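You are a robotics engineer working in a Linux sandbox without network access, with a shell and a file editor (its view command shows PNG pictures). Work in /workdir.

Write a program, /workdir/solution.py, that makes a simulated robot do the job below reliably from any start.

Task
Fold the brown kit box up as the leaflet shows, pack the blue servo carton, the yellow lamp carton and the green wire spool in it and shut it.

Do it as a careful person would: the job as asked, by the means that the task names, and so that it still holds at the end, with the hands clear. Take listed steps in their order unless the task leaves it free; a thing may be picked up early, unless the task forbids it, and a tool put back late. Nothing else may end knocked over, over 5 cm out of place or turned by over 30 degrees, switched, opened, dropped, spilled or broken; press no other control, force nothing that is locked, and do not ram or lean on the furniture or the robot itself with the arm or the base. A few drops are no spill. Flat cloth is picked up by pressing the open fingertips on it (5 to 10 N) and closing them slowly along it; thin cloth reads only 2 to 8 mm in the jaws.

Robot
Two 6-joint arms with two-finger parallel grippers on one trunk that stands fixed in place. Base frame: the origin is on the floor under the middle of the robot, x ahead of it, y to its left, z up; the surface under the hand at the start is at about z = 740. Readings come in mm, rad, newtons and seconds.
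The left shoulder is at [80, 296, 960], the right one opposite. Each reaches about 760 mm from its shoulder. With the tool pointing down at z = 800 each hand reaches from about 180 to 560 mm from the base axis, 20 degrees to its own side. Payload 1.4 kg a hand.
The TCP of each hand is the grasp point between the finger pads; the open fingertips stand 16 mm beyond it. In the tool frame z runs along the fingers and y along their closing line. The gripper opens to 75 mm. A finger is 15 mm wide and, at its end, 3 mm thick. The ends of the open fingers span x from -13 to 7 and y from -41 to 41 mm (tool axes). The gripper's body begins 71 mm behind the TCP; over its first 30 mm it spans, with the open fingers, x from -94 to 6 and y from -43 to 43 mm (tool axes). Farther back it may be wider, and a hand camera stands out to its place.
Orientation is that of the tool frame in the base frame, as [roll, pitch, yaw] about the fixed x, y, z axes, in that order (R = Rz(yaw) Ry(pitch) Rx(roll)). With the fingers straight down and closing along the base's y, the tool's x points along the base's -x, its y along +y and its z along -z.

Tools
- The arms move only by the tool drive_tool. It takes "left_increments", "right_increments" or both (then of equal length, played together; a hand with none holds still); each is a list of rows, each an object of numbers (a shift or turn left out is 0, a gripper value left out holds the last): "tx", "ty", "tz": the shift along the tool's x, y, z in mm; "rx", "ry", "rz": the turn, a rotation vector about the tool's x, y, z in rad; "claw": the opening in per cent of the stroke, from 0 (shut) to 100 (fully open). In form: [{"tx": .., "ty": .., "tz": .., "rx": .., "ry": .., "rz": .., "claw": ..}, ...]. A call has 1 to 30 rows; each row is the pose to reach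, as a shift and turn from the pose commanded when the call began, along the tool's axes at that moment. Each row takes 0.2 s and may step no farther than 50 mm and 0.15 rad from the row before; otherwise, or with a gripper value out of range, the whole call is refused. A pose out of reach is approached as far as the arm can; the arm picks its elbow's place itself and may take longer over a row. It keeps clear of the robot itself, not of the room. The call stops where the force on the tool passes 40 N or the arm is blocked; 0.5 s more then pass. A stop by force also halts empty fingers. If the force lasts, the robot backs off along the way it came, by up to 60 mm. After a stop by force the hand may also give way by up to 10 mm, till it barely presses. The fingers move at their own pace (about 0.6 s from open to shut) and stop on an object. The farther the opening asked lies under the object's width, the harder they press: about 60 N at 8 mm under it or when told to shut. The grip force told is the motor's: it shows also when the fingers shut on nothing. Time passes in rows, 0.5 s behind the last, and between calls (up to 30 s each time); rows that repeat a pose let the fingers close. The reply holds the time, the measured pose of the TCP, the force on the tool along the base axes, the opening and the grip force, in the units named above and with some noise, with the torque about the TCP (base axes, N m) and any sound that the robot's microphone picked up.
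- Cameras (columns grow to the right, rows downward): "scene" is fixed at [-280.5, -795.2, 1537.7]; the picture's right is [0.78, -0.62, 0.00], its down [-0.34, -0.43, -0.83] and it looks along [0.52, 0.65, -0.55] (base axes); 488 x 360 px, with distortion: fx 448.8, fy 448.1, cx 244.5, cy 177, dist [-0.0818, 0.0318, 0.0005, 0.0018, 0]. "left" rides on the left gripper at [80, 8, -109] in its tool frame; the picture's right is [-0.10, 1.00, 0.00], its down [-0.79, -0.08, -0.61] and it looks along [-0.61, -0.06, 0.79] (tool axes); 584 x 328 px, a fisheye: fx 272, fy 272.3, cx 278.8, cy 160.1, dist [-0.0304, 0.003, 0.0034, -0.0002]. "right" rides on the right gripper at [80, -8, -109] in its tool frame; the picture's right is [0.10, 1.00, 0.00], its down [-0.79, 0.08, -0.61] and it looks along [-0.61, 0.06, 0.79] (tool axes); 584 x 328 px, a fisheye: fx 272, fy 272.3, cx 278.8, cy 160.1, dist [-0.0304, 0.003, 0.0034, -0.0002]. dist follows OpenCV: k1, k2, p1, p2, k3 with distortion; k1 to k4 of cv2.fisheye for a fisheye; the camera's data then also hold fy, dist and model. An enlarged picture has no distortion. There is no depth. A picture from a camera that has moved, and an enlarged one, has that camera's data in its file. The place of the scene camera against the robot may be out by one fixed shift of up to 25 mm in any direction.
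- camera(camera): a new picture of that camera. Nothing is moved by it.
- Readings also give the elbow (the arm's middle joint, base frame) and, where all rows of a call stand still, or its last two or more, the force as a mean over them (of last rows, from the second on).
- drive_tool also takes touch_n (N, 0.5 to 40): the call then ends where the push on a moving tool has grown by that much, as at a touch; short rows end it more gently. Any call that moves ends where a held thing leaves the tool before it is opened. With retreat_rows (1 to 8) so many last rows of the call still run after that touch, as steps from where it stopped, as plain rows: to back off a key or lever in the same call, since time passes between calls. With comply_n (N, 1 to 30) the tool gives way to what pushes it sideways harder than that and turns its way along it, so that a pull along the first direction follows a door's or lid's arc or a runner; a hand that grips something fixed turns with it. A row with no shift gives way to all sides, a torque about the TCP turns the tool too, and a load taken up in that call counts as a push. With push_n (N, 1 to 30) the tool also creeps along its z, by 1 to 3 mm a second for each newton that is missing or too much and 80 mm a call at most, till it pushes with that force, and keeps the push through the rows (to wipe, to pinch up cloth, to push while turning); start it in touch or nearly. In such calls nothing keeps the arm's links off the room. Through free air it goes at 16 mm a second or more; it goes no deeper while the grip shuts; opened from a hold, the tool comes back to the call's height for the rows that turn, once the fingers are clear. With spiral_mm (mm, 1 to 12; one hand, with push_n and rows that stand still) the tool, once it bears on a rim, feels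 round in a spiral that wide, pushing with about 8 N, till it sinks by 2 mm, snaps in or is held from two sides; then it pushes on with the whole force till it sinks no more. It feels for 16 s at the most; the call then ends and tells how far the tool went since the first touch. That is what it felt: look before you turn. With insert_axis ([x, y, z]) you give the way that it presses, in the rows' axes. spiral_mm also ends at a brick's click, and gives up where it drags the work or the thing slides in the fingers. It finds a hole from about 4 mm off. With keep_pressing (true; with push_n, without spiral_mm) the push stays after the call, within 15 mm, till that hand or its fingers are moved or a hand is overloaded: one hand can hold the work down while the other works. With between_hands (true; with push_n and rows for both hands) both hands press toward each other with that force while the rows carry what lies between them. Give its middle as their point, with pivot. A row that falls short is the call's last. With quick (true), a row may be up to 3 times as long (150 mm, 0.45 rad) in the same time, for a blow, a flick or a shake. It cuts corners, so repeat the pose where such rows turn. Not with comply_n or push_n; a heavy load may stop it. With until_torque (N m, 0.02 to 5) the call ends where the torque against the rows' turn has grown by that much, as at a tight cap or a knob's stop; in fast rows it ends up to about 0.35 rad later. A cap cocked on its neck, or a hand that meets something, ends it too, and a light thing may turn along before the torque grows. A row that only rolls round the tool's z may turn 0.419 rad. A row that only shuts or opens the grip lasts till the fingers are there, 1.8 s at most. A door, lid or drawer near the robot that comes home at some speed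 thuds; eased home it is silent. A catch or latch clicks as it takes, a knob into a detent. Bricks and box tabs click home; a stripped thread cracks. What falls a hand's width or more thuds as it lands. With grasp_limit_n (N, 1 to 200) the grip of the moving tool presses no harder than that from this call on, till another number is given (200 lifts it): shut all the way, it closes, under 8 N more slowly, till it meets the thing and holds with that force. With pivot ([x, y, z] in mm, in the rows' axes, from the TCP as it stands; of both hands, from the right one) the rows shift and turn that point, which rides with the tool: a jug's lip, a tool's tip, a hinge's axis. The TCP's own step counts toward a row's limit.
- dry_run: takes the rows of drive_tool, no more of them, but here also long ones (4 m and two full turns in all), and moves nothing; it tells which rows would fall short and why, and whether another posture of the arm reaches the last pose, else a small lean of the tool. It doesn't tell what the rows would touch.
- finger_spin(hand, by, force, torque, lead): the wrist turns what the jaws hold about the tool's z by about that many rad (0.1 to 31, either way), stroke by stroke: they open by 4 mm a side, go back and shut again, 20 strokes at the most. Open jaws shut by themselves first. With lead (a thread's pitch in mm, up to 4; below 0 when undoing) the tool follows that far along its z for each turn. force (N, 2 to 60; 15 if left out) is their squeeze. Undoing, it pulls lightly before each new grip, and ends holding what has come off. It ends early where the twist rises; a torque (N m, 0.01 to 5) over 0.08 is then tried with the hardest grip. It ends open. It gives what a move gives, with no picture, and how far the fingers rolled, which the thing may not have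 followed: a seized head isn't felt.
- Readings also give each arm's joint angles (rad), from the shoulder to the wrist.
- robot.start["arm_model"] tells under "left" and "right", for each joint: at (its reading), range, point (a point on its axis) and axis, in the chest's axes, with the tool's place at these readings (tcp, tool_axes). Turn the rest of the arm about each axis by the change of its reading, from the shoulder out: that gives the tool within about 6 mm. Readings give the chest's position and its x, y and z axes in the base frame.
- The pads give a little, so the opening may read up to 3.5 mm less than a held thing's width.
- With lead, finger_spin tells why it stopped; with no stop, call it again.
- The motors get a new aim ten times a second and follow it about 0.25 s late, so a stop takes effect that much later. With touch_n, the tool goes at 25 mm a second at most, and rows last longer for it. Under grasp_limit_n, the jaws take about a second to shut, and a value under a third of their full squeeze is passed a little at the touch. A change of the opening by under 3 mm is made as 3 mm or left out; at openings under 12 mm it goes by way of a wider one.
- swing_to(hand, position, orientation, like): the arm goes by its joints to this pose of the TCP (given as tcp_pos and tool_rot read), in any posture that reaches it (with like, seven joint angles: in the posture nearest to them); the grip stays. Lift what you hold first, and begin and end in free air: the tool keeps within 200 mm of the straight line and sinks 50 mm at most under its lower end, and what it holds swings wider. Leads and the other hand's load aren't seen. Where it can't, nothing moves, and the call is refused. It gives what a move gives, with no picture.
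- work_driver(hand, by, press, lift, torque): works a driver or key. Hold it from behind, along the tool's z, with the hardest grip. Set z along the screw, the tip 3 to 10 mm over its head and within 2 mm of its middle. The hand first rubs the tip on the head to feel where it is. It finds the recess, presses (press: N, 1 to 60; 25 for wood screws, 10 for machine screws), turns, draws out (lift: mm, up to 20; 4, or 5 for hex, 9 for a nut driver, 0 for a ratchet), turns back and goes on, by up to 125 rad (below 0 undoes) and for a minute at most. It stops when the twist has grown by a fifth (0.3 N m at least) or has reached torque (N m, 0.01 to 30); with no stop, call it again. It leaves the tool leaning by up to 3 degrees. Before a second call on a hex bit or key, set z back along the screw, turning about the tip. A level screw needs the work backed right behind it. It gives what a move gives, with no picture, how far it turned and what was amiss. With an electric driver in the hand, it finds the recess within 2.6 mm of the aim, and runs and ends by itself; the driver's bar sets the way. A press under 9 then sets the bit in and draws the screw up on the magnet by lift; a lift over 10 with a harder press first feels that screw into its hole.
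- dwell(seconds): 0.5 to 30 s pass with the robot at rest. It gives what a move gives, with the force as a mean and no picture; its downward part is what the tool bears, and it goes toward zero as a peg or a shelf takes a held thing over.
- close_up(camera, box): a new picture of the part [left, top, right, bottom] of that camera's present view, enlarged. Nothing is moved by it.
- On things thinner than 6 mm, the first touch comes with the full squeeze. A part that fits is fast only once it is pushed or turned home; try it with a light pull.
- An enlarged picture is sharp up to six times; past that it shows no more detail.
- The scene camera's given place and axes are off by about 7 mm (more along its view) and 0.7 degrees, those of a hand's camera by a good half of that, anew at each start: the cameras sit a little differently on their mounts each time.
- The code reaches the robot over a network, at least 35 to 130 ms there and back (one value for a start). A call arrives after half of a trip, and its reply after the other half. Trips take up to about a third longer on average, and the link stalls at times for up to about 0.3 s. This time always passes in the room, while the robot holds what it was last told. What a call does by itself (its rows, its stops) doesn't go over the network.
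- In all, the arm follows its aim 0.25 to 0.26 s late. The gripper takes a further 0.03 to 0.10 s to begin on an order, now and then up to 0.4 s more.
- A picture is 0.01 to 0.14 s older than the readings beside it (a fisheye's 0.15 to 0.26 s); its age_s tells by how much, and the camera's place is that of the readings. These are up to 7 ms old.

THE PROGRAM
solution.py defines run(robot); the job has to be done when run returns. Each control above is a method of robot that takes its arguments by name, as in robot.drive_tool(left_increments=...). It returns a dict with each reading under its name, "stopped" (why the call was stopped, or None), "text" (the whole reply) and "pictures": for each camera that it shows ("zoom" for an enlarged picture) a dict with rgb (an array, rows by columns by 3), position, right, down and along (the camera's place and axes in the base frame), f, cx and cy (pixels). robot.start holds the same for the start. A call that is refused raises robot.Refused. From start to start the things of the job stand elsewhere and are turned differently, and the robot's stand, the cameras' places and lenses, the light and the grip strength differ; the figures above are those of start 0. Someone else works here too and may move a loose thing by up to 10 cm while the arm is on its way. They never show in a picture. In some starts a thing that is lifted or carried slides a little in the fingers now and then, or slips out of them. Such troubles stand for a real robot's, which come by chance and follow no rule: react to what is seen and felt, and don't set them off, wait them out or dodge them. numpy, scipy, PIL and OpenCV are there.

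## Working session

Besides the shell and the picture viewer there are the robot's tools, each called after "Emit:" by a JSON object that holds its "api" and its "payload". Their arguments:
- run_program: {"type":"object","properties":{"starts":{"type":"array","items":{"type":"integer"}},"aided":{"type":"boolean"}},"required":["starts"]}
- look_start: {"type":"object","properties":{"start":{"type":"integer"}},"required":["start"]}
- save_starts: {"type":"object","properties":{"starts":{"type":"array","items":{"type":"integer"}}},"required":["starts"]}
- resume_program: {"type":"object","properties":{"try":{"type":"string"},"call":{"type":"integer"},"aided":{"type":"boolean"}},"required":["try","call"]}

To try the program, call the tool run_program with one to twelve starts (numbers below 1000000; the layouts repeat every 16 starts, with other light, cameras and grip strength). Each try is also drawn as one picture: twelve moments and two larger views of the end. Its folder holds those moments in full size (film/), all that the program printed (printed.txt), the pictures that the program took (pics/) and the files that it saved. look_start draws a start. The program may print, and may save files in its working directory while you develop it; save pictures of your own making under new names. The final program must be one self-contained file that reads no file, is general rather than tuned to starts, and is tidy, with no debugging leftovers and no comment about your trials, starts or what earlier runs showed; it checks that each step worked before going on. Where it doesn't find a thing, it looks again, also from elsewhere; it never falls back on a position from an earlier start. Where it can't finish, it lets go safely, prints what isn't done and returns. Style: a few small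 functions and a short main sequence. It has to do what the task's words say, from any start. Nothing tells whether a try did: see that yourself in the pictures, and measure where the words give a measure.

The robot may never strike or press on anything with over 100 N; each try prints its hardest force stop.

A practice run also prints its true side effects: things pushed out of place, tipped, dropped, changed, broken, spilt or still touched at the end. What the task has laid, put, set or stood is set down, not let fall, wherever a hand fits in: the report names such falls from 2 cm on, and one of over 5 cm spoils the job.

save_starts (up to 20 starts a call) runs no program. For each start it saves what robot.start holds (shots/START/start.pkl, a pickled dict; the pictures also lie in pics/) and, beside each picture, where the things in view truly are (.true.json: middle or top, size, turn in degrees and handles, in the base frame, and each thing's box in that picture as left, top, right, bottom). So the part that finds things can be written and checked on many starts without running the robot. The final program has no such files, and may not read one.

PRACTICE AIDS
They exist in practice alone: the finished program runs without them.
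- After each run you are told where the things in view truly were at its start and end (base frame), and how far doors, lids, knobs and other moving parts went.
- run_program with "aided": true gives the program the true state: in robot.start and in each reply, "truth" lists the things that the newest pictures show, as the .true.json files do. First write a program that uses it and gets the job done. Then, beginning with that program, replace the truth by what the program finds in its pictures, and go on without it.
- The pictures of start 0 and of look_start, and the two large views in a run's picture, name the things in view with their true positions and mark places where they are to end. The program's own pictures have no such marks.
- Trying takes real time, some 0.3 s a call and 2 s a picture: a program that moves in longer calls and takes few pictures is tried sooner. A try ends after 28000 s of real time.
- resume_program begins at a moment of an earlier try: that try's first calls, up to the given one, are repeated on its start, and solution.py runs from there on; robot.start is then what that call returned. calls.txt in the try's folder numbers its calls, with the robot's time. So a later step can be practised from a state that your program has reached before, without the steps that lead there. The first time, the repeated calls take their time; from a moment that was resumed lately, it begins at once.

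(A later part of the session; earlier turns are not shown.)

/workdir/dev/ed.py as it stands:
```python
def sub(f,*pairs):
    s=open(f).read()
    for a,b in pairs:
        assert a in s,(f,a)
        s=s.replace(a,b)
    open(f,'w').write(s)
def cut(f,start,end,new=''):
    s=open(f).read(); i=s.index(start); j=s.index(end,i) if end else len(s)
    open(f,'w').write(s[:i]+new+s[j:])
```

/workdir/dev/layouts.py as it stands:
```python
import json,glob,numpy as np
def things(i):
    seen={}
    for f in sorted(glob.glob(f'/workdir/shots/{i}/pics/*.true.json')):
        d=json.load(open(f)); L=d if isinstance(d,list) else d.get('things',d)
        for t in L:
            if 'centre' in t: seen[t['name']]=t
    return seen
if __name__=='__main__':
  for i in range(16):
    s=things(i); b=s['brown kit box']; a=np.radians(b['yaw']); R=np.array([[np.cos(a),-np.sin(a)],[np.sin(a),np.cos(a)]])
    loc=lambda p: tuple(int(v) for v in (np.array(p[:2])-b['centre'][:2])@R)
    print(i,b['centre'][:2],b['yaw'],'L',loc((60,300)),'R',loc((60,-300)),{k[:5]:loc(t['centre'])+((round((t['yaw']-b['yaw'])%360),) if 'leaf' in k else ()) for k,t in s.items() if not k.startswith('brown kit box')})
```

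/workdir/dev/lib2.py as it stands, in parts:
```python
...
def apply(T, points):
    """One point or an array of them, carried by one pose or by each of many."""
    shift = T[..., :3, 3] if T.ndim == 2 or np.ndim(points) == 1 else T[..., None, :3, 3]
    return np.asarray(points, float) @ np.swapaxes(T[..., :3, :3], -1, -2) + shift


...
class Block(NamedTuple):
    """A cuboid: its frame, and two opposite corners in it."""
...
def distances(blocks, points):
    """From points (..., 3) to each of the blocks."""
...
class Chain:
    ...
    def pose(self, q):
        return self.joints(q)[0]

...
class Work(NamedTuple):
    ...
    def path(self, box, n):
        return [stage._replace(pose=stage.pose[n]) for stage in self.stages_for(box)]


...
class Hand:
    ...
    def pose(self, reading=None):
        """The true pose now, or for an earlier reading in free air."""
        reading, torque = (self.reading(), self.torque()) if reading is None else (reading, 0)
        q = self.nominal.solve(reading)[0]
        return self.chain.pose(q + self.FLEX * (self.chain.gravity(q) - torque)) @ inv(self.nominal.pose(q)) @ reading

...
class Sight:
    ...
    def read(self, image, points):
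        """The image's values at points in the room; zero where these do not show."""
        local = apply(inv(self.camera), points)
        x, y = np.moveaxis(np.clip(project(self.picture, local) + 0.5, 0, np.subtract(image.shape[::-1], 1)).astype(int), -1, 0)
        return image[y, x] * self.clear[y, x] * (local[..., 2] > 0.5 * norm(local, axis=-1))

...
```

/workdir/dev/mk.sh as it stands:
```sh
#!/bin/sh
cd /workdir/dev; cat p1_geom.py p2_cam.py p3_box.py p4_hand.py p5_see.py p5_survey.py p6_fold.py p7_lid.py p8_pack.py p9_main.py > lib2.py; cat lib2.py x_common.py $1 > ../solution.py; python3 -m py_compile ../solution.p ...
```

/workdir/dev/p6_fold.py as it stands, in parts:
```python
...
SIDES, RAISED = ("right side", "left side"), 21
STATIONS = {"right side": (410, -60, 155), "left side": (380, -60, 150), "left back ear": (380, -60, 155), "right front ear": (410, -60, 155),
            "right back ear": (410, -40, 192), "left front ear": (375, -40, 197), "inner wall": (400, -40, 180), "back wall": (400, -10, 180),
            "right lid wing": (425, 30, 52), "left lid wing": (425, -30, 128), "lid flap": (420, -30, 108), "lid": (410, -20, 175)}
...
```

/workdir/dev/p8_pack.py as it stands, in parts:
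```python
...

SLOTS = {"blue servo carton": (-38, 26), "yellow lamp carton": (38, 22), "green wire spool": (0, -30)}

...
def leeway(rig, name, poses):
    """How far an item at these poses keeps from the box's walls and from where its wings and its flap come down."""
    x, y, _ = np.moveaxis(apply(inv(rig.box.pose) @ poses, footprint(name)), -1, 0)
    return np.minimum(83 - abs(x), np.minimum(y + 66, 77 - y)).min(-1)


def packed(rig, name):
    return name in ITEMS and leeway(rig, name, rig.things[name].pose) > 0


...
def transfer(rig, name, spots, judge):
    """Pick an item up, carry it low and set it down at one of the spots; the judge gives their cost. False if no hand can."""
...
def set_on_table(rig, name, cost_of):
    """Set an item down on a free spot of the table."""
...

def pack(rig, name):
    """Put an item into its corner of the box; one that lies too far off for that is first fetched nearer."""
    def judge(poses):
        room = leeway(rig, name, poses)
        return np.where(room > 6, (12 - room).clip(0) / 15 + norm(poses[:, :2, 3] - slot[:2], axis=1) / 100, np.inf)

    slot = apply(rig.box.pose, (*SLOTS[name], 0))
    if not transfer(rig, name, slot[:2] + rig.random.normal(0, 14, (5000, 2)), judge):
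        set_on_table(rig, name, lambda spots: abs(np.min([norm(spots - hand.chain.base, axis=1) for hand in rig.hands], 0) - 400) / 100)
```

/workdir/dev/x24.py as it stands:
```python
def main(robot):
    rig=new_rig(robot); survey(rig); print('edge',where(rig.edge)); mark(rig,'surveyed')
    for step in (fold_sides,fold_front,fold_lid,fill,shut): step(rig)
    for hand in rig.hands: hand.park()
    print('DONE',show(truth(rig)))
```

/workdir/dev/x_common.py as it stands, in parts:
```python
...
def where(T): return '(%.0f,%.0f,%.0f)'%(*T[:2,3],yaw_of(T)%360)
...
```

```bash
cd /workdir/dev; cat p5_survey.py top.py dv.sh call.sh last.sh
```

```text
# ---------------------------------------------------------------- surveying the table

# Points on the leaflet's sheet, across and up from the middle of its foot: its brown drawings, and paper between them.
LEAFLET_LEAN = frame(rotation=rot(X, 62))
DRAWINGS = [(u, v, 0) for u in (-150, -50, 51, 152) for v in (222, 140)] + [(u, 52, 0) for u in (-150, -24, 128)]
PAPER = [(u, v, 0) for u in (-150, -100, -50, 0, 50, 100, 150) for v in (182, 97)] + [(u, 52, 0) for u in (-91, 45, 75, 185)] + [
    (u, v, 0) for u in (-201, 201) for v in (30, 170, 250)] + [(u, 270, 0) for u in (60, 110, 160)]
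ITEMS = {"blue servo carton": (60, 42, 22), "yellow lamp carton": (70, 36, 20), "green wire spool": (46, 46, 22)}
CELLS = np.stack([*np.mgrid[100:900:8, -720:720:8], np.full((100, 180), TABLE_Z)], -1)
MIDDLE = level(450, 0, 0, TABLE_Z)


def seek(rig, name, find, views):
    """What a function finds in the views; where it finds nothing, the hands look where it last was, then all over the table."""
    for attempt, hand in enumerate(rig.hands * 7):
        found = find(views)
        if found is not None:
            return found
        if name in rig.things and attempt < 4:
            poses, _ = viewpoints(hand, rig.things[name].pose[None, :3, 3], 230, 380, 30)
        else:
            poses, _ = viewpoints(hand, apply(MIDDLE, rig.random.uniform((-150, -350, 0), (200, 350, 0), (1, 3))), 330, 520, 40)
        poses = poses[(poses[:, 2, 3] > 1030) | ("leaflet" in rig.things)]
        if len(poses):
            hand.travel(poses[(poses @ hand.mount)[:20, 2, 2].argmin()], 75)
            views.append(hand.view())
    raise Trouble(f"the {name} is nowhere to be seen")


def find_leaflet(rig, views, around, spread):
    points, weights = apply(LEAFLET_LEAN, DRAWINGS + PAPER), np.r_[[1.0] * len(DRAWINGS), [-len(DRAWINGS) / len(PAPER)] * len(PAPER)]
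    pose = seek(rig, "leaflet", lambda views: locate(rig, views, points, weights, around, spread), views)
    rig.things["leaflet"] = Block(pose @ LEAFLET_LEAN, (-213, 0, -100), (213, 300, 3))
    return pose


def coloured_rims(name):
    """Points round the lower and upper rim of an item's coloured part, in a frame under its middle."""
    length, width, height = ITEMS[name]
    rim = 0.83 * rot(Z, np.arange(0, 360, 15)) @ X if "spool" in name else np.c_[(*grid((-1, 1), (-1, 1)), [0] * 4)]
    return np.vstack([rim * (length / 2, width / 2, 0) + z * Z for z in (1, height)])


def whole_patch(view, colour, point):
    """The pixels of a colour round a point; None if they are few, or cut off by an arm or the picture's rim."""
    _, labels = cv2.connectedComponents(cv2.dilate(view.colours[colour].astype(np.uint8), np.ones((5, 5), np.uint8)))
    near = view.read(labels, point + np.c_[(*grid(*[np.arange(-36, 37, 3)] * 2), np.zeros(625))])
    patch = np.isin(labels, np.flatnonzero(np.bincount(near, near > 0) > 20))
    if (patch & view.colours[colour]).sum() < 60 or not view.clear[patch].all():
        return None
    return np.argwhere(patch & view.colours[colour])[:, ::-1]


def find_item(rig, name, views):
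    """An item's pose, from how far its patch of colour reaches in all directions; None where the views do not show it."""
    colour, rims, cells = name.split()[0], coloured_rims(name), CELLS + 12 * Z
    votes = sum(view.read(view.colours[colour], cells) for view in views) / (sum(view.shows(cells) for view in views) + 0.2 * len(views))
    ways, votes = (rot(Z, np.arange(0, 360, 15)) @ X)[:, :2].T, cv2.blur(votes, (7, 7))
    for _ in range(3):
        spot = cells.reshape(-1, 3)[votes.argmax()]
        votes[norm(cells - spot, axis=-1) < 90] = 0
        patches = [(norm(view.camera[:3, 3] - spot) / view.picture["f"], view, (patch @ ways).max(0))
                   for view in views for patch in [whole_patch(view, colour, spot)] if patch is not None]

        def misfit(poses):
            return np.mean([size * abs((view.pixels(apply(poses, rims)) @ ways).max(-2) - reach).mean(-1)
                            for size, view, reach in sorted(patches, key=lambda patch: patch[0])[:2]], 0)

        if patches:
            pose = search(rig, lambda poses: -misfit(poses), level(*spot[:2], 0, TABLE_Z + CARD / 2), (30, 30, 90), 1000)
            print('item', name, len(patches), where(pose), misfit(pose).round(1))
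            if misfit(pose) < 4.5:
                return pose
    return None


def note_item(rig, name, pose):
    length, width, height = ITEMS[name]
    rig.things[name] = Block(pose, (-length / 2, -width / 2, 0), (length / 2, width / 2, height))


def table_edge(rig, views):
    """A frame on the table's near edge, with x across the table, from where the views show the dark floor."""
    cells = CELLS[::2, 30:-30:2].reshape(-1, 3)
    votes = np.sign(sum(view.read(2.0 * np.any(list(view.colours.values()), 0) - 1, cells) for view in views))
    return search(rig, lambda poses: (apply(inv(poses), cells)[..., 0] > 0) @ votes, level(250, 0, 0, TABLE_Z), (350, 0, 80), 600)


def far_apart(hand, count):
    """Poses with a good view of the blank, in postures that differ as much as they can."""
    box = hand.rig.box
    poses, q = viewpoints(hand, apply(box.pose, surface(box, 40)), 220, 340, 55)
    told = np.array([np.linalg.slogdet(information(hand.sight(pose), box)[-6:, -6:] + np.eye(6) / 100)[1] for pose in poses[:200]])
    good = np.argsort(-told)[:max(count, len(told) // 3)]
    chosen = list(good[:1])
    while len(chosen) < min(count, len(good)):
        chosen.append(good[norm(q[good, None] - q[chosen], axis=-1).min(1).argmax()])
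    return poses[sorted(chosen, key=lambda n: q[n, 5])]


def shoot_blank(hand):
    """Views of the blank from several postures, each with the arm's reading; the camera's mount is fitted on the way."""
    shots, share = [], 0
    hand.other.park()
    for pose in far_apart(hand, 7):
        hand.travel(pose, 75)
        shots.append((hand, hand.reading(), hand.view()))
        log_view(hand, shots[-1][2], None)
        if share < 0.74:
            fingers = hand.rig.robot.close_up(camera=hand.side, box=[170, 90, 380, 300])["pictures"]["zoom"]
            hand.mount, share = max((hand.mount, share), fit_mount(fingers, hand.mount, hand.opening()), key=lambda fit: fit[1])
    return shots


def fit_blank(view, pose, loose):
    """Fit the flat blank near a pose, and the camera, to a view; None if that fails."""
    fit = None if pose is None else fit_box(view, Box(pose), np.r_[loose[:3], [0.01] * len(CREASES), loose[3:]])
    return fit if fit and fit.beats(70, 2) else None


def adjust(rig, sightings):
    """Fit the arms' errors and the blank's pose to the cameras' poses as seen from the blank; gives each view's misfit."""
    def residual(x):
        for hand, own in zip(rig.hands, x[4:].reshape(2, 9)):
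            hand.chain.correct(np.radians(own[:6]), own[6:], x[3])
        blank, errors = rig.box.pose @ level(*x[:3]), []
        for hand, reading, fit in sightings:
            off = log6(inv(fit.camera) @ fit.box.pose @ inv(blank) @ hand.pose(reading) @ hand.mount)
            doubt = np.linalg.cholesky(fit.covariance[-6:, -6:] + np.diag(np.square(CAMERA_DOUBT)))
            errors.append(np.linalg.solve(doubt, np.r_[off[:3], np.degrees(off[3:])]))
        return np.ravel(errors)

    spread = np.r_[60, 60, 20, 1, [0.3, 0.3, 0.3, 3, 3, 3, 3, 3, 3] * 2]
    x = 0 * spread
    for scale in (15, 5, 2.5):
        x = robust_fit(residual, x, spread, scale, 3, 1)[0]
    misfits = norm(residual(x * spread).reshape(-1, 6), axis=1)
    rig.box = rig.box.at(rig.box.pose @ level(*(x * spread)[:3]))
    print('adjust', len(sightings), where(rig.box.pose), (x * spread)[3:], misfits)
    return misfits


def learn_offsets(rig, shots):
    """Calibrate both arms from their shots; True if enough of these then agree."""
    for slack in (1, 0.4):
        sightings = []
        for hand, reading, view in shots:
            view.camera = hand.pose(reading) @ hand.mount
            pose = locate_box(rig, [view], rig.box, (120, 120, 30)) if slack == 1 else rig.box.pose
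            fit = fit_blank(view, pose, np.r_[0.01, 0.01, 0.01, slack * np.array([25, 25, 25, 5, 5, 5])])
            sightings += [(hand, reading, fit)] * bool(fit)
        misfits = adjust(rig, sightings) if sightings else []
    agreeing = [hand for (hand, *_), misfit in zip(sightings, misfits) if misfit < 6]
    return all(agreeing.count(hand) >= 5 for hand in rig.hands)


def calibrate(rig):
    """Learn the readings' errors from views of the flat blank; gives these views."""
    for _ in range(3):
        shots = [shot for hand in rig.hands for shot in shoot_blank(hand)]
        agreed = learn_offsets(rig, shots)
        for hand in rig.hands:
            hand.goal = hand.pose()
        if agreed:
            return [view for *_, view in shots]
    raise Trouble("the hands cannot be calibrated")


def survey(rig):
    """Find the blank and the leaflet, calibrate the arms, and find the table's edge and the items."""
    picture = rig.robot.start["pictures"]["scene"]
    scene = View(picture, camera_pose(picture), np.vstack([hand.balls() for hand in rig.hands]), table_grey(picture["rgb"]))
    views = [scene, *(hand.view() for hand in rig.hands)]
    rig.box = Box(seek(rig, "box", lambda views: locate_box(rig, views, Box(MIDDLE), (300, 400, 180)), views))
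    fit = fit_blank(scene, locate_box(rig, [scene], rig.box, (120, 120, 30)), (20, 20, 2, 12, 12, 12, 0.7, 0.7, 0.7))
    if fit:
        rig.box, scene.camera = fit.box, fit.camera
    leaflet = find_leaflet(rig, [scene], MIDDLE @ level(100, 0, 0), (450, 650, 180))
    print('first', leaflet[:2, 3], yaw_of(leaflet).round(), rig.box.pose[:2, 3], yaw_of(rig.box.pose).round())
    views = calibrate(rig)
    leaflet = find_leaflet(rig, views, leaflet, (130, 130, 20))
    print('leaflet', leaflet[:2, 3], yaw_of(leaflet).round())
    for name in ITEMS:
        note_item(rig, name, seek(rig, name, lambda views: find_item(rig, name, views), views))
    rig.edge = table_edge(rig, views)
from fake import *
import layouts,cv2
globals().update({k:v for k,v in S.__dict__.items() if not k.startswith('__') and k!='print'})
LEAF=pickle.load(open('leaflets.pkl','rb'))
K=.36
def px(p): p=np.asarray(p); return np.stack([(560-p[...,1])*K,(900-p[...,0])*K],-1).round().astype(int)
def canvas(tag):
    im=np.full((int(800*K),int(1120*K),3),255,'u1')
    for v in range(100,900,100): cv2.line(im,tuple(px((v,600)).tolist()),tuple(px((v,-600)).tolist()),(230,230,230))
    for v in range(-500,600,100): cv2.line(im,tuple(px((0,v)).tolist()),tuple(px((900,v)).tolist()),(230,230,230) if v else (180,180,180))
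    cv2.rectangle(im,tuple(px((162,445)).tolist()),tuple(px((0,-445)).tolist()),(90,90,90),-1); cv2.rectangle(im,(0,0),(im.shape[1]-1,im.shape[0]-1),(0,0,0))
    cv2.putText(im,str(tag),(5,20),0,.6,(0,0,0),1); return im
def dbox(im,b,c=(30,90,160)):
    for n in PANELS: cv2.polylines(im,[px(apply(b.frame(n),OUTLINES[n]))],True,c)
def dblock(im,b,c):
    P=apply(b.pose,np.c_[(*grid(*zip(b.low,b.high)),)]); cv2.polylines(im,[cv2.convexHull(px(P))],True,c,2)
COL={'b':(255,0,0),'y':(0,200,230),'g':(0,160,0),'l':(120,120,120)}
def world(i):
    s=layouts.things(i); b=s['brown kit box']; rig=Rig(Fake(i)); rig.box=Box(level(*b['centre'][:2],b['yaw'],740))
    for n in ITEMS:
        if n in s: note_item(rig,n,level(*s[n]['centre'][:2],s[n]['yaw'],740))
    rig.things['leaflet']=Block(LEAF[i]@LEAFLET_LEAN,(-213,0,-100),(213,300,3)); return rig
def drig(rig,tag):
    im=canvas(tag); dbox(im,rig.box)
    for n,b in rig.things.items():
        if n not in FURNITURE: dblock(im,b,COL[n[0]])
    return im
if __name__=='__main__':
    ims=[drig(world(i),i) for i in range(16)]
    cv2.imwrite('/workdir/v/a.png',np.vstack([np.hstack(ims[k:k+4]) for k in range(0,16,4)]))
#!/bin/sh
# dv.sh RUN START [from-pattern] : condensed dev log
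f=$(ls -d /workdir/runs/$1_start$2)/dev.txt
sed -n "/${3:-MARK surveyed}/,/${4:-NEVER}/p" $f | sed -E 's/^ +//; s/\. \[[^]]*\] \[[^]]*\] lag(\[[^]]*\]) \[[^]]*\]/L/; s/\. \[[^]]*\] \[[^]]*\] lag(\[[^]]*\]) \[[^]]*\]/L\1/; s/ +/ /g; s/-0\.?([] ])/0\1/g; s/\[ /[/g; s/ \]/]/g; s/ way None//; s/\| true/T/' | awk '{ if ($0 ~ /^(L\[|\. |along|hold|work)/) printf " ;%s",$0; else printf "\n%s",$0 }' | cut -c1-420
#!/bin/sh
# call.sh RUN : call numbers of the marks
d=$(ls -d /workdir/runs/$1_*); grep MARK $d/printed.txt | while read a tag t; do echo $(basename $d) $tag $(awk -v t=$t '($2-t)^2<0.03{print $1}' $d/calls.txt | head -1); done
#!/bin/sh
cd /workdir/runs; cat $(ls -d [0-9]* | tail -1)/printed.txt | cut -c1-${2:-170} | head -${1:-70}
```

```bash
cd /workdir/dev; cat > /tmp/e.py <<'E'
import sys; sys.path.insert(0,'/workdir/dev')
from ed import *
sub('p6_fold.py',
('''"left back ear": (380, -60, 155), "right front ear": (410, -60, 155),
            "right back ear": (410, -40, 192), "left front ear": (375, -40, 197),''','''"left back ear": (400, -60, 148), "right front ear": (400, -60, 148),
            "right back ear": (400, -40, 210), "left front ear": (400, -40, 210),'''))
sub('p8_pack.py',
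('SLOTS = {"blue servo carton": (-38, 26), "yellow lamp carton": (38, 22), "green wire spool": (0, -30)}',
 'SLOTS = {"blue servo carton": (-42, 40, 0), "yellow lamp carton": (38, 38, 0), "green wire spool": (0, -26, 0)}'))
cut('p8_pack.py','def pack(rig, name):',None,'''def pack(rig, name):
    """Put an item into its corner of the box; one that lies badly for that is first fetched to the hand in front of the box."""
    def judge(poses):
        room, later = leeway(rig, name, poses), [slot for other, slot in slots.items() if other != name and not packed(rig, other)]
        spare = distances([Block(pose, *rig.things[name][1:]) for pose in poses], np.array([*later, 1e4 * X]))
        return np.where(room > 6, (12 - room).clip(0) / 15 + (46 - spare).clip(0).sum(0) / 20, np.inf)

    slots = {item: apply(rig.box.pose, slot) for item, slot in SLOTS.items()}
    packer = min((hand.chain.base for hand in rig.hands), key=lambda base: base @ rig.box.pose[:2, 1])
    if not transfer(rig, name, slots[name][:2] + rig.random.normal(0, 14, (5000, 2)), judge):
        set_on_table(rig, name, lambda spots: abs(norm(spots - packer, axis=1) - 380) / 100)
''') if False else None
s=open('p8_pack.py').read(); i=s.index('def pack(rig, name):')
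s=s[:i]+'''def pack(rig, name):
    """Put an item into its corner of the box; one that lies badly for that is first fetched to the hand in front of the box."""
    def judge(poses):
        room, later = leeway(rig, name, poses), [slot for other, slot in slots.items() if other != name and not packed(rig, other)]
        spare = distances([Block(pose, *rig.things[name][1:]) for pose in poses], np.array([*later, 1e4 * X]))
        return np.where(room > 6, (12 - room).clip(0) / 15 + (46 - spare).clip(0).sum(0) / 20, np.inf)

    slots = {item: apply(rig.box.pose, slot) for item, slot in SLOTS.items()}
    packer = min((hand.chain.base for hand in rig.hands), key=lambda base: base @ rig.box.pose[:2, 1])
    if not transfer(rig, name, slots[name][:2] + rig.random.normal(0, 14, (5000, 2)), judge):
        set_on_table(rig, name, lambda spots: abs(norm(spots - packer, axis=1) - 380) / 100)
'''
open('p8_pack.py','w').write(s)
E
python3 /tmp/e.py; ./mk.sh x24.py; export OMP_NUM_THREADS=1; (timeout 560 python3 sim.py 0 6 4 13 > o1.txt 2>&1 &) ; timeout 560 python3 sim.py 2 3 10 5 > o2.txt 2>&1; sleep 5; cat o1.txt o2.txt
```

```text
0  PRrs:0.7r PRrs:0.7r PRrs:0.7r TUrs:0.0r PUrs:0.9l PRls:0.6r PRls:0.6r PRls:0.6r TUls:X>[377,-60,147]~:-0.5r PUls:0.6r PUlbe:0.1r PUrfe:1.0l PUrbe:X>[380,-54,196]~:0.7r PUlfe:0.4l PUrs:0.0r PUls:-0.2l PRiw:0.8r PRiw:0.8r PRiw:0.8r RO:0.1l PRlf:1.0r PRlf:1.0r PRlf:1.0r RAL:-0.2r TWrlw:X>[423,33,50]~~~:-0.8l TWllw:X>[425,-30,128]~~:0.0r TWlf:X>[420,-30,108]~:0.3l:X>[410,-20,175]~:0.8r Tb-0.7 Ty-0.1 Tg-1.38 SH:0.8r MARK end t826 cpu118
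6  PRls:0.9r PRls:0.9r PRls:0.9r TUls:-0.4r>[342,-40,145] !TROUBLE the box cannot be slid! TUls:-0.3r>[353,-77,141] !TROUBLE the box cannot be slid! TUls:-0.2r PUls:0.7r PRrs:0.9r PRrs:0.9r PRrs:0.9r TUrs:X>[392,-56,164]~:0.3r PUrs:0.5r PUlbe:0.1r PUrfe:0.8l PUrbe:-1.4r>[361,-231,185]~:0.3r PUlfe:-0.2l PUrs:-1.5r>[397,-52,160]~:0.6l PUls:0.2r PRiw:0.8l PRiw:0.8l PRiw:0.8l RO:-0.1l PRlf:0.9r PRlf:0.9r PRlf:0.9r RAL:X>[391,-19,166]~:0.3r TWrlw:X>[407,34,52]~~:-0.5l TWllw:X>[402,-5,128]~~:-0.2r TWlf:X>[406,-15,98]~:0.0l:X>[410,-20,175]~~:0.8r Tb-0.04 Ty0.32 Tg0.56 SH:0.8r MARK end t857 cpu97
2  PRrs:0.6r PRrs:0.6r PRrs:0.6r TUrs:-0.2l PUrs:-0.4r>[425,-84,162]~:0.7l PRls:0.7r PRls:0.7r PRls:0.7r TUls:X>[389,-79,142]~:-0.2r PUls:0.5r PUlbe:0.3r PUrfe:1.0l PUrbe:X>[384,-84,195]~:0.6r PUlfe:0.2l PUrs:0.0r PUls:-0.1r PRiw:0.9r PRiw:0.9r PRiw:0.9r RO:-0.3l PRlf:1.0r PRlf:1.0r PRlf:1.0r RAL:-0.5r>[400,-10,180]~:0.5r TWrlw:X>[415,34,69]~~:-0.5l TWllw:X>[425,-30,128]~:-0.2r TWlf:-0.1l:X>[410,-20,175]~:0.8r Tb-0.15 Ty-0.12 Tg0.68 SH:0.8r MARK end t817 cpu99
3  PRrs:0.8r PRrs:0.8r PRrs:0.8r TUrs:0.1r PUrs:0.5l PRls:0.9r PRls:0.9r PRls:0.9r TUls:X>[370,-89,137]~:-0.2r PUls:0.7r PUlbe:-0.1r PUrfe:0.9l PUrbe:X>[376,-90,188]~:0.3r PUlfe:-0.1l PUrs:0.1r PUls:0.0r PRiw:0.9r PRiw:0.9r PRiw:0.9r RO:0.5l PRlf:1.0r PRlf:1.0r PRlf:1.0r RAL:-0.1r TWrlw:X>[389,-22,37]~~~:-0.9l TWllw:X>[425,-30,128]~~:-0.2r TWlf:X>[420,-30,108]~:0.1l:X>[410,-20,175]~:0.8r Tb-0.4 Ty0.24 Tg0.87 SH:0.8r MARK end t828 cpu112
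10  PRrs:0.9r PRrs:0.9r PRrs:0.9r TUrs:0.2r PUrs:0.8l PRls:0.9r PRls:0.9r PRls:0.9r TUls:-0.9r>[395,-94,135]~:-0.2r PUls:0.6r PUlbe:-0.1r PUrfe:1.0l PUrbe:X>[369,-104,197]~:0.6r PUlfe:0.5l PUrs:-0.4r>[423,-100,165]~:0.8l PUls:-0.1r PRiw:0.6l PRiw:0.6l PRiw:0.6l RO:0.4l PRlf:1.0r PRlf:1.0r PRlf:1.0r RAL:0.5r TWrlw:X>[417,-7,54]~~:-0.9l TWllw:X>[425,-30,128]~~:-0.4r TWlf:X>[420,-30,108]~:0.1l:X>[410,-20,175]~:0.8r Tb-0.36 Ty-0.09 Tg0.94 SH:0.8r MARK end t842 cpu75
5  PRrs:0.9r PRrs:0.9r PRrs:0.9r TUrs:X>[381,-53,168] !TROUBLE the box cannot be slid! TUrs:X>[392,-64,169] !TROUBLE the box cannot be slid! TUrs:X>[392,-58,169] !TROUBLE the box cannot be slid! TUrs:X>[396,-72,171] !TROUBLE the box cannot be slid! !FAIL folding the right side (the box cannot be slid)! MARK end t36 cpu3
```

```bash
cd /workdir/dev; export OMP_NUM_THREADS=1; sleep 100; cat o1.txt | cut -c1-900 | tail -n +3; nohup python3 sim.py 1 7 8 9 11 12 14 15 > o2.txt 2>&1 &
sleep 3
```

```text
   !!LIMIT right (array([ 0.4,  1.3,  0.4,  1.6,  1.2, -0.2]), np.float64(-0.0507051629816085))
   !!LIMIT right (array([ 0.4,  1.3,  0.2,  1.7,  1.2, -0.2]), np.float64(-0.13661020751456543))
   !!LIMIT left (array([ 0.5,  0.9,  0.4,  0.8,  1.3, -0.6]), np.float64(-0.020222173723414075))
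   !!LIMIT left (array([ 0.5,  1. ,  0.4,  0.8,  1.3, -0.5]), np.float64(-0.044860666690888465))
   !!LIMIT left (array([ 0.5,  1. ,  0.4,  0.8,  1.2, -0.4]), np.float64(-0.06956523033235935))
   !!LIMIT left (array([ 0.5,  1.1,  0.3,  0.9,  1.2, -0.3]), np.float64(-0.09446601368467335))
   !!LIMIT left (array([ 0.4,  1.2,  0.2,  0.9,  1.1, -0.3]), np.float64(-0.12062578697227712))
   !!LIMIT left (array([ 0.5,  1.1,  0.4,  0.9,  1.2, -0.2]), np.float64(-0.05171132762697722))
   !!LIMIT right (array([0.6, 0.8, 0.4, 1.1, 1.6, 0.2]), np.float64(-0.0362389923350771))
   !!LIMIT right (array([0.6, 0.8, 0.4, 1.1, 1.6, 0.2]), np.float64(-0.05574971966624419))
   !!LIMIT right (array([0.6, 0.7, 0.3, 1.2, 1.6, 0.2]), np.float64(-0.07519265173369781))
   !!LIMIT right (array([0.7, 0.7, 0.3, 1.2, 1.6, 0.3]), np.float64(-0.09450828613736575))
   !!LIMIT right (array([0.6, 0.6, 0.4, 1.1, 1.6, 0.3]), np.float64(-0.0329464964773884))
4  PRrs:1.0r PRrs:1.0r PRrs:1.0r TUrs:-0.2r PUrs:1.0l PRls:1.0r PRls:1.0r PRls:1.0r TUls:-0.3r PUls:0.6r PUlbe:X>[258,-154,152]~~:-0.8r PUrfe:0.1l PUrbe:X Tg-1.61:X Tb-0.44:X Ty-2.21:X !TROUBLE the work is out of reach! PUrbe:X Tg-1.23:X Ty-1.65:X Tb-0.51:X !TROUBLE the work is out of reach! PUrbe:X Tg-1.21:X Ty-1.57:X Tb-0.54:X !TROUBLE the work is out of reach! PUrbe:X Tg-1.24:X Ty-1.66:X Tb-0.72:X>[443,-24,132]~:-0.1l PUlfe:X>[343,-96,135]~:-0.6r PUrs:0.6l PUls:1.0r PRiw:0.8l PRiw:0.8l PRiw:0.8l RO:-0.2l PRlf:X>[355,-10,154]~:0.5r PRlf:0.5r PRlf:0.5r RAL:X Tg-1.17:X Ty-1.58:X Tb-0.77:X !TROUBLE the work is out of reach! RAL:X Tg-1.1:X Ty-1.59:X Tb-0.86:X !TROUBLE the work is out of reach! RAL:X Tg-1.11:X Ty-1.7:X Tb-0.9:X !TROUBLE the work is out of reach! RAL:X Tg-1.18:X Ty-1.58:X Tb-0.98:X !TROUBLE the work is out of reach! !FAIL folding the back wall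 (the work is out of reach)! MAR
Traceback (most recent call last):
  File "/workdir/dev/sim.py", line 36, in <module>
    for step in (fold_sides,fold_front,fold_lid,fill,shut): step(rig); ims.append(drig(rig,i))
                                                            ~~~~^^^^^
  File "/workdir/solution.py", line 1847, in fold_sides
    fold(rig, name, 85 if "back" in name else 80, push_ear, name)
    ~~~~^^^^^^^^^^^^^^^^^^^^^^^^^^^^^^^^^^^^^^^^^^^^^^^^^^^^^^^^^
  File "/workdir/solution.py", line 1837, in fold
    until(rig, f"folding the {name}", lambda: rig.box.angles[name] >= least, lambda: move(rig, *how), tries)
    ~~~~~^^^^^^^^^^^^^^^^^^^^^^^^^^^^^^^^^^^^^^^^^^^^^^^^^^^^^^^^^^^^^^^^^^^^^^^^^^^^^^^^^^^^^^^^^^^^^^^^^^^
  File "/workdir/solution.py", line 1821, in until
    move()
    ~~~~^^
  File "/workdir/solution.py", line 1837, in <lambda>
    until(rig, f"folding the {name}", lambda: rig.box.angles[name] >= least, lambda: move(rig, *how), tries)
                                                                                     ~~~~^^^^^^^^^^^
  File "/workdir/solution.py", line 1505, in push_ear
    push(rig, name, 162, lambda box: touch(box)[0], lambda angle, strain: 0.03 * strain, cost)
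    ~~~~^^^^^^^^^^^^^^^^^^^^^^^^^^^^^^^^^^^^^^^^^^^^^^^^^^^^^^^^^^^^^^^^^^^^^^^^^^^^^^^^^^^^^^
  File "/workdir/solution.py", line 1475, in push
    hand, stages, _ = take_places(rig, Work(stages_for, [name, PANELS[name][0]], cost - cost.min()), holding(rig), STATIONS[name])
                      ~~~~~~~~~~~^^^^^^^^^^^^^^^^^^^^^^^^^^^^^^^^^^^^^^^^^^^^^^^^^^^^^^^^^^^^^^^^^^^^^^^^^^^^^^^^^^^^^^^^^^^^^^^^^
  File "/workdir/solution.py", line 1268, in take_places
    above, on, *rest = take_place(rig, hold, Plan(0, helper, plan.hold))
                       ~~~~~~~~~~^^^^^^^^^^^^^^^^^^^^^^^^^^^^^^^^^^^^^^^
  File "/workdir/solution.py", line 1257, in take_place
    plan.hand.travel(first.pose, first.width)
    ~~~~~~~~~~~~~~~~^^^^^^^^^^^^^^^^^^^^^^^^^
  File "/workdir/solution.py", line 578, in travel
    elif way and self.move(*way, width=width, step=step):
                 ~~~~~~~~~^^^^^^^^^^^^^^^^^^^^^^^^^^^^^^
  File "/workdir/solution.py", line 516, in move
    return self.drive([row for pose in poses for row in self.plan(pose, **how)], grip)
           ~~~~~~~~~~^^^^^^^^^^^^^^^^^^^^^^^^^^^^^^^^^^^^^^^^^^^^^^^^^^^^^^^^^^^^^^^^^
  File "/workdir/solution.py", line 499, in drive
    self.rig.reply = self.rig.robot.drive_tool(**call, grasp_limit_n=grip)
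                     ~~~~~~~~~~~~~~~~~~~~~~~~~^^^^^^^^^^^^^^^^^^^^^^^^^^^^
  File "/workdir/dev/fake.py", line 22, in drive_tool
    assert np.linalg.norm(d[:3])<=50 and np.linalg.norm(d[3:])<=.15,d
           ^^^^^^^^^^^^^^^^^^^^^^^^^^^^^^^^^^^^^^^^^^^^^^^^^^^^^^^^
AssertionError: [ 26.8 -42.1  12.3   0.1   0.1  -0.1]
13  PRls:0.9r PRls:0.9r PRls:0.9r TUls:0.1r PUls:0.8r PRrs:X>[331,-130,134]~:0.9r PRrs:0.9r PRrs:0.9r TUrs:-1.3r>[389,61,157]~~:-0.3r PUrs:X>[358,-40,158]~~:-0.7l PUlbe:0.3r PUrfe:0.5l PUrbe:X Ty-2.46:X>[408,72,157]~:-1.0r PUlfe:-0.5l>[304,-40,114]~:0.3r MARK end t365 cpu34
```

Emit:
{"api": "run_program", "payload": {"starts": [2,3,10,0], "aided": true}}

```text
start 2: the program ran to its end; ended at 1912 s after 916 calls; force stops 0; side effects: kit box lid is still touched; kit box flap is still touched; kit box right side is still touched; picture: runs/059_start2/film.png
truly, at the start (base frame, mm): brown kit box middle [414.0, -106.0, 741.0], turned -162.0 degrees; blue servo carton middle [397.0, 198.0, 751.0], turned -97.0 degrees; brown kit box inside top [414.0, -108.0, 743.0], turned -162.0 degrees; yellow lamp carton middle [583.0, 174.0, 750.0], turned 151.0 degrees; green wire spool middle [484.0, 276.0, 751.0], turned 77.0 degrees; brown kit box right front ear middle [271.0, -38.0, 741.0], turned to -0.0 degrees (shut 90.0, open 0.0); brown kit box right side middle [303.0, -141.0, 741.0], turned to 0.0 degrees (shut 90.0, open 0.0); brown kit box front wall middle [382.0, -5.0, 741.0], turned to -0.0 degrees (shut 90.0, open 0.0); brown kit box wall top middle [374.0, 21.0, 741.0], turned to -0.0 degrees (shut 90.0, open 0.0); brown kit box inner wall middle [366.0, 47.0, 741.0], turned to 0.0 degrees (shut 90.0, open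 0.0); brown kit box right back ear middle [335.0, -241.0, 741.0], turned to 0.0 degrees (shut 90.0, open 0.0); brown kit box back wall middle [446.0, -207.0, 741.0], turned to -0.0 degrees (shut 90.0, open 0.0); brown kit box left front ear middle [492.0, 31.0, 741.0], turned to -0.0 degrees (shut 90.0, open 0.0); brown kit box left side middle [524.0, -71.0, 741.0], turned to 0.0 degrees (shut 90.0, open 0.0); brown kit box right lid wing middle [376.0, -338.0, 741.0], turned to 0.0 degrees (shut 90.0, open 0.0); brown kit box left back ear middle [556.0, -172.0, 741.0], turned to 0.0 degrees (shut 90.0, open 0.0)
truly, at the end (base frame, mm): brown kit box middle [244.0, 467.0, 808.0], turned -155.0 degrees; blue servo carton middle [304.0, 502.0, 810.0], turned -57.0 degrees; brown kit box inside top [244.0, 467.0, 810.0], turned -155.0 degrees; yellow lamp carton middle [239.0, 499.0, 788.0], turned 170.0 degrees; green wire spool middle [282.0, 531.0, 771.0], turned 57.0 degrees; brown kit box lid middle [296.0, 407.0, 987.0], turned to 26.8 degrees (shut 90.0, open 0.0); brown kit box lid flap middle [302.0, 412.0, 1043.0], turned to 172.0 degrees (shut 90.0, open 0.0); brown kit box left lid wing middle [370.0, 461.0, 979.0], turned to 82.0 degrees (shut 90.0, open 0.0); brown kit box right lid wing middle [208.0, 387.0, 1001.0], turned to 82.5 degrees (shut 90.0, open 0.0); brown kit box back wall middle [280.0, 412.0, 890.0], turned to 14.8 degrees (shut 90.0, open 0.0); brown kit box left back ear middle [325.0, 465.0, 875.0], turned to 85.5 degrees (shut 90.0, open 0.0); brown kit box right back ear middle [208.0, 413.0, 888.0], turned to 93.6 degrees (shut 90.0, open 0.0); brown kit box left side middle [320.0, 522.0, 812.0], turned to 90.3 degrees (shut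 90.0, open 0.0); brown kit box right side middle [156.0, 446.0, 835.0], turned to 91.5 degrees (shut 90.0, open 0.0); brown kit box inner wall middle [210.0, 527.0, 769.0], turned to 95.2 degrees (shut 90.0, open 0.0); brown kit box wall top middle [204.0, 545.0, 782.0], turned to 83.9 degrees (shut 90.0, open 0.0)
truly, parts that move: brown kit box right front ear turns from 90 (shut) to 0 (open) degrees: -0 at the start, -19.7 to 160.2 on the way, 90 at the end; brown kit box right side turns from 90 (shut) to 0 (open) degrees: 0 at the start, 0 to 143.3 on the way, 91.5 at the end; brown kit box front wall turns from 90 (shut) to 0 (open) degrees: -0 at the start, -0.1 to 91 on the way, 89.4 at the end; brown kit box wall top turns from 90 (shut) to 0 (open) degrees: -0 at the start, -0 to 98.1 on the way, 83.9 at the end; brown kit box inner wall turns from 90 (shut) to 0 (open) degrees: 0 at the start, 0 to 111.1 on the way, 95.2 at the end; brown kit box right back ear turns from 90 (shut) to 0 (open) degrees: 0 at the start, -19.7 to 161.8 on the way, 93.6 at the end; brown kit box back wall turns from 90 (shut) to 0 (open) degrees: -0 at the start, -0.9 to 90.7 on the way, 14.8 at the end; brown kit box left front ear turns from 90 (shut) to 0 (open) degrees: -0 at the start, -29.4 to 160.7 on the way, 90.1 at the end

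start 3: the program ran to its end; ended at 1044 s after 598 calls; force stops 0; side effects: none; picture: runs/059_start3/film.png
truly, at the start (base frame, mm): brown kit box middle [404.0, -113.0, 741.0], turned 167.0 degrees; blue servo carton middle [562.0, 172.0, 751.0], turned -151.0 degrees; brown kit box inside top [404.0, -115.0, 743.0], turned 167.0 degrees; yellow lamp carton middle [562.0, 286.0, 750.0], turned 54.0 degrees; green wire spool middle [420.0, 173.0, 751.0], turned -69.0 degrees; brown kit box right side middle [292.0, -87.0, 741.0], turned to 0.0 degrees (shut 90.0, open 0.0); brown kit box right front ear middle [317.0, 18.0, 741.0], turned to -0.0 degrees (shut 90.0, open 0.0); brown kit box front wall middle [429.0, -10.0, 741.0], turned to -0.0 degrees (shut 90.0, open 0.0); brown kit box right back ear middle [268.0, -189.0, 741.0], turned to 0.0 degrees (shut 90.0, open 0.0); brown kit box wall top middle [435.0, 16.0, 741.0], turned to -0.0 degrees (shut 90.0, open 0.0); brown kit box back wall middle [380.0, -216.0, 741.0], turned to -0.0 degrees (shut 90.0, open 0.0); brown kit box inner wall middle [441.0, 43.0, 741.0], turned to 0.0 degrees (shut 90.0, open 0.0); brown kit box left side middle [517.0, -140.0, 741.0], turned to 0.0 degrees (shut 90.0, open 0.0); brown kit box left front ear middle [542.0, -35.0, 741.0], turned to -0.0 degrees (shut 90.0, open 0.0); brown kit box right lid wing middle [254.0, -293.0, 741.0], turned to 0.0 degrees (shut 90.0, open 0.0); brown kit box left back ear middle [493.0, -242.0, 741.0], turned to 0.0 degrees (shut 90.0, open 0.0)
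truly, at the end (base frame, mm): brown kit box middle [410.0, -119.0, 741.0], turned 159.0 degrees; blue servo carton middle [562.0, 172.0, 751.0], turned -151.0 degrees; brown kit box inside top [410.0, -121.0, 743.0], turned 159.0 degrees; yellow lamp carton middle [562.0, 286.0, 750.0], turned 54.0 degrees; green wire spool middle [420.0, 173.0, 751.0], turned -69.0 degrees; brown kit box right back ear middle [320.0, -166.0, 768.0], turned to 94.0 degrees (shut 90.0, open 0.0); brown kit box left back ear middle [444.0, -218.0, 768.0], turned to 86.1 degrees (shut 90.0, open 0.0); brown kit box back wall middle [372.0, -218.0, 742.0], turned to 0.1 degrees (shut 90.0, open 0.0); brown kit box right side middle [323.0, -85.0, 766.0], turned to 84.1 degrees (shut 90.0, open 0.0); brown kit box left side middle [498.0, -153.0, 766.0], turned to 83.6 degrees (shut 90.0, open 0.0); brown kit box right front ear middle [378.0, -22.0, 768.0], turned to 89.2 degrees (shut 90.0, open 0.0); brown kit box inner wall middle [443.0, -35.0, 795.0], turned to 72.5 degrees (shut 90.0, open 0.0); brown kit box left front ear middle [500.0, -70.0, 769.0], turned to 89.2 degrees (shut 90.0, open 0.0); brown kit box front wall middle [445.0, -29.0, 761.0], turned to 52.0 degrees (shut 90.0, open 0.0); brown kit box lid middle [335.0, -311.0, 742.0], turned to -0.2 degrees (shut 90.0, open 0.0); brown kit box wall top middle [451.0, -15.0, 783.0], turned to 32.2 degrees (shut 90.0, open 0.0)
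truly, parts that move: brown kit box right side turns from 90 (shut) to 0 (open) degrees: 0 at the start, 0 to 143.8 on the way, 84.1 at the end; brown kit box right front ear turns from 90 (shut) to 0 (open) degrees: -0 at the start, -21 to 161.4 on the way, 89.2 at the end; brown kit box front wall turns from 90 (shut) to 0 (open) degrees: -0 at the start, -0.2 to 91.4 on the way, 52 at the end; brown kit box right back ear turns from 90 (shut) to 0 (open) degrees: 0 at the start, -21 to 162.6 on the way, 94 at the end; brown kit box wall top turns from 90 (shut) to 0 (open) degrees: -0 at the start, -0 to 62.4 on the way, 32.2 at the end; brown kit box back wall turns from 90 (shut) to 0 (open) degrees: -0 at the start, -0.8 to 0.5 on the way, 0.1 at the end; brown kit box inner wall turns from 90 (shut) to 0 (open) degrees: 0 at the start, -0.1 to 122 on the way, 72.5 at the end; brown kit box left side turns from 90 (shut) to 0 (open) degrees: 0 at the start, 0 to 142.5 on the way, 83.6 at the end

start 10: the program ran to its end; ended at 1136 s after 637 calls; force stops 0; side effects: none; picture: runs/059_start10/film.png
truly, at the start (base frame, mm): brown kit box middle [427.0, -77.0, 741.0], turned 147.0 degrees; blue servo carton middle [511.0, 313.0, 751.0], turned -129.0 degrees; brown kit box inside top [426.0, -79.0, 743.0], turned 147.0 degrees; yellow lamp carton middle [604.0, 153.0, 750.0], turned 167.0 degrees; green wire spool middle [429.0, 167.0, 751.0], turned 92.0 degrees; brown kit box right back ear middle [273.0, -102.0, 741.0], turned to 0.0 degrees (shut 90.0, open 0.0); brown kit box right side middle [330.0, -14.0, 741.0], turned to 0.0 degrees (shut 90.0, open 0.0); brown kit box back wall middle [369.0, -166.0, 741.0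], turned to -0.0 degrees (shut 90.0, open 0.0); brown kit box right lid wing middle [224.0, -194.0, 741.0], turned to 0.0 degrees (shut 90.0, open 0.0); brown kit box lid middle [314.0, -250.0, 741.0], turned to 0.0 degrees (shut 90.0, open 0.0); brown kit box right front ear middle [389.0, 76.0, 741.0], turned to -0.0 degrees (shut 90.0, open 0.0); brown kit box front wall middle [485.0, 11.0, 741.0], turned to -0.0 degrees (shut 90.0, open 0.0); brown kit box left back ear middle [466.0, -229.0, 741.0], turned to 0.0 degrees (shut 90.0, open 0.0); brown kit box left side middle [523.0, -141.0, 741.0], turned to 0.0 degrees (shut 90.0, open 0.0); brown kit box wall top middle [500.0, 34.0, 741.0], turned to -0.0 degrees (shut 90.0, open 0.0); brown kit box left lid wing middle [400.0, -310.0, 741.0], turned to 0.0 degrees (shut 90.0, open 0.0)
truly, at the end (base frame, mm): brown kit box middle [375.0, -148.0, 741.0], turned 162.0 degrees; blue servo carton middle [511.0, 313.0, 751.0], turned -129.0 degrees; brown kit box inside top [374.0, -150.0, 743.0], turned 162.0 degrees; yellow lamp carton middle [604.0, 153.0, 750.0], turned 167.0 degrees; green wire spool middle [429.0, 167.0, 751.0], turned 92.0 degrees; brown kit box inner wall middle [413.0, -30.0, 776.0], turned to 3.2 degrees (shut 90.0, open 0.0); brown kit box left back ear middle [420.0, -244.0, 772.0], turned to 91.8 degrees (shut 90.0, open 0.0); brown kit box right front ear middle [338.0, -54.0, 767.0], turned to 90.0 degrees (shut 90.0, open 0.0); brown kit box wall top middle [414.0, -25.0, 750.0], turned to 91.3 degrees (shut 90.0, open 0.0); brown kit box right back ear middle [288.0, -200.0, 767.0], turned to 94.0 degrees (shut 90.0, open 0.0); brown kit box back wall middle [342.0, -249.0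, 742.0], turned to 0.2 degrees (shut 90.0, open 0.0); brown kit box front wall middle [407.0, -47.0, 744.0], turned to 5.8 degrees (shut 90.0, open 0.0); brown kit box left front ear middle [465.0, -97.0, 773.0], turned to 94.1 degrees (shut 90.0, open 0.0); brown kit box left side middle [469.0, -178.0, 765.0], turned to 72.7 degrees (shut 90.0, open 0.0); brown kit box right side middle [286.0, -120.0, 766.0], turned to 86.1 degrees (shut 90.0, open 0.0); brown kit box lid middle [312.0, -344.0, 742.0], turned to -0.2 degrees (shut 90.0, open 0.0)
truly, parts that move: brown kit box right back ear turns from 90 (shut) to 0 (open) degrees: 0 at the start, -27.9 to 163.3 on the way, 94 at the end; brown kit box right side turns from 90 (shut) to 0 (open) degrees: 0 at the start, 0 to 146.6 on the way, 86.1 at the end; brown kit box back wall turns from 90 (shut) to 0 (open) degrees: -0 at the start, -0.7 to 0.5 on the way, 0.2 at the end; brown kit box right lid wing turns from 90 (shut) to 0 (open) degrees: 0 at the start, 0 to 0 on the way, 0 at the end; brown kit box lid turns from 90 (shut) to 0 (open) degrees: 0 at the start, -0.5 to 0.1 on the way, -0.2 at the end; brown kit box right front ear turns from 90 (shut) to 0 (open) degrees: -0 at the start, -27.9 to 160.2 on the way, 90 at the end; brown kit box front wall turns from 90 (shut) to 0 (open) degrees: -0 at the start, -0.1 to 32.9 on the way, 5.8 at the end; brown kit box left back ear turns from 90 (shut) to 0 (open) degrees: 0 at the start, -28.7 to 157.5 on the way, 91.8 at the end

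start 0: the program ran to its end; ended at 1362 s after 684 calls; force stops 1, the hardest at 40 N; side effects: kit box lid is still touched; kit box flap is still touched; kit box right side is still touched; picture: runs/059_start0/film.png
truly, at the start (base frame, mm): brown kit box middle [432.0, -23.0, 741.0], turned 163.0 degrees; blue servo carton middle [386.0, 298.0, 751.0], turned 152.0 degrees; brown kit box inside top [432.0, -25.0, 743.0], turned 163.0 degrees; yellow lamp carton middle [528.0, 266.0, 750.0], turned -165.0 degrees; green wire spool middle [699.0, 191.0, 751.0], turned -28.0 degrees; brown kit box right back ear middle [290.0, -89.0, 741.0], turned to 0.0 degrees (shut 90.0, open 0.0); brown kit box right side middle [322.0, 11.0, 741.0], turned to 0.0 degrees (shut 90.0, open 0.0); brown kit box right front ear middle [354.0, 114.0, 741.0], turned to -0.0 degrees (shut 90.0, open 0.0); brown kit box right lid wing middle [269.0, -192.0, 741.0], turned to 0.0 degrees (shut 90.0, open 0.0); brown kit box back wall middle [400.0, -124.0, 741.0], turned to -0.0 degrees (shut 90.0, open 0.0); brown kit box inner wall middle [480.0, 129.0, 741.0], turned to 0.0 degrees (shut 90.0, open 0.0); brown kit box wall top middle [472.0, 104.0, 741.0], turned to -0.0 degrees (shut 90.0, open 0.0); brown kit box lid middle [370.0, -220.0, 741.0], turned to 0.0 degrees (shut 90.0, open 0.0); brown kit box front wall middle [464.0, 77.0, 741.0], turned to -0.0 degrees (shut 90.0, open 0.0); brown kit box left back ear middle [511.0, -158.0, 741.0], turned to 0.0 degrees (shut 90.0, open 0.0); brown kit box left side middle [542.0, -58.0, 741.0], turned to 0.0 degrees (shut 90.0, open 0.0)
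truly, at the end (base frame, mm): brown kit box middle [240.0, 482.0, 801.0], turned -153.0 degrees; blue servo carton middle [285.0, 548.0, 785.0], turned 114.0 degrees; brown kit box inside top [240.0, 481.0, 804.0], turned -153.0 degrees; yellow lamp carton middle [213.0, 505.0, 786.0], turned 162.0 degrees; green wire spool middle [244.0, 534.0, 778.0], turned 67.0 degrees; brown kit box lid middle [270.0, 401.0, 976.0], turned to 27.4 degrees (shut 90.0, open 0.0); brown kit box lid flap middle [268.0, 400.0, 1032.0], turned to 172.0 degrees (shut 90.0, open 0.0); brown kit box right lid wing middle [183.0, 377.0, 975.0], turned to 83.8 degrees (shut 90.0, open 0.0); brown kit box left lid wing middle [342.0, 457.0, 984.0], turned to 83.4 degrees (shut 90.0, open 0.0); brown kit box back wall middle [268.0, 416.0, 878.0], turned to 17.3 degrees (shut 90.0, open 0.0); brown kit box left back ear middle [312.0, 472.0, 876.0], turned to 88.6 degrees (shut 90.0, open 0.0); brown kit box right back ear middle [197.0, 416.0, 867.0], turned to 94.7 degrees (shut 90.0, open 0.0); brown kit box right side middle [151.0, 455.0, 814.0], turned to 91.6 degrees (shut 90.0, open 0.0); brown kit box left side middle [313.0, 537.0, 824.0], turned to 91.1 degrees (shut 90.0, open 0.0); brown kit box wall top middle [200.0, 563.0, 783.0], turned to 81.1 degrees (shut 90.0, open 0.0); brown kit box inner wall middle [209.0, 547.0, 769.0], turned to 97.9 degrees (shut 90.0, open 0.0)
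truly, parts that move: brown kit box right back ear turns from 90 (shut) to 0 (open) degrees: 0 at the start, -22.4 to 166.8 on the way, 94.7 at the end; brown kit box right side turns from 90 (shut) to 0 (open) degrees: 0 at the start, 0 to 144.3 on the way, 91.6 at the end; brown kit box right front ear turns from 90 (shut) to 0 (open) degrees: -0 at the start, -22.4 to 160.7 on the way, 90 at the end; brown kit box right lid wing turns from 90 (shut) to 0 (open) degrees: 0 at the start, -0.2 to 153.9 on the way, 83.8 at the end; brown kit box back wall turns from 90 (shut) to 0 (open) degrees: -0 at the start, -1.1 to 90.7 on the way, 17.3 at the end; brown kit box inner wall turns from 90 (shut) to 0 (open) degrees: 0 at the start, -0.8 to 111.2 on the way, 97.9 at the end; brown kit box wall top turns from 90 (shut) to 0 (open) degrees: -0 at the start, -0.1 to 97.2 on the way, 81.1 at the end; brown kit box lid turns from 90 (shut) to 0 (open) degrees: 0 at the start, -57.7 to 96 on the way, 27.4 at the end
```

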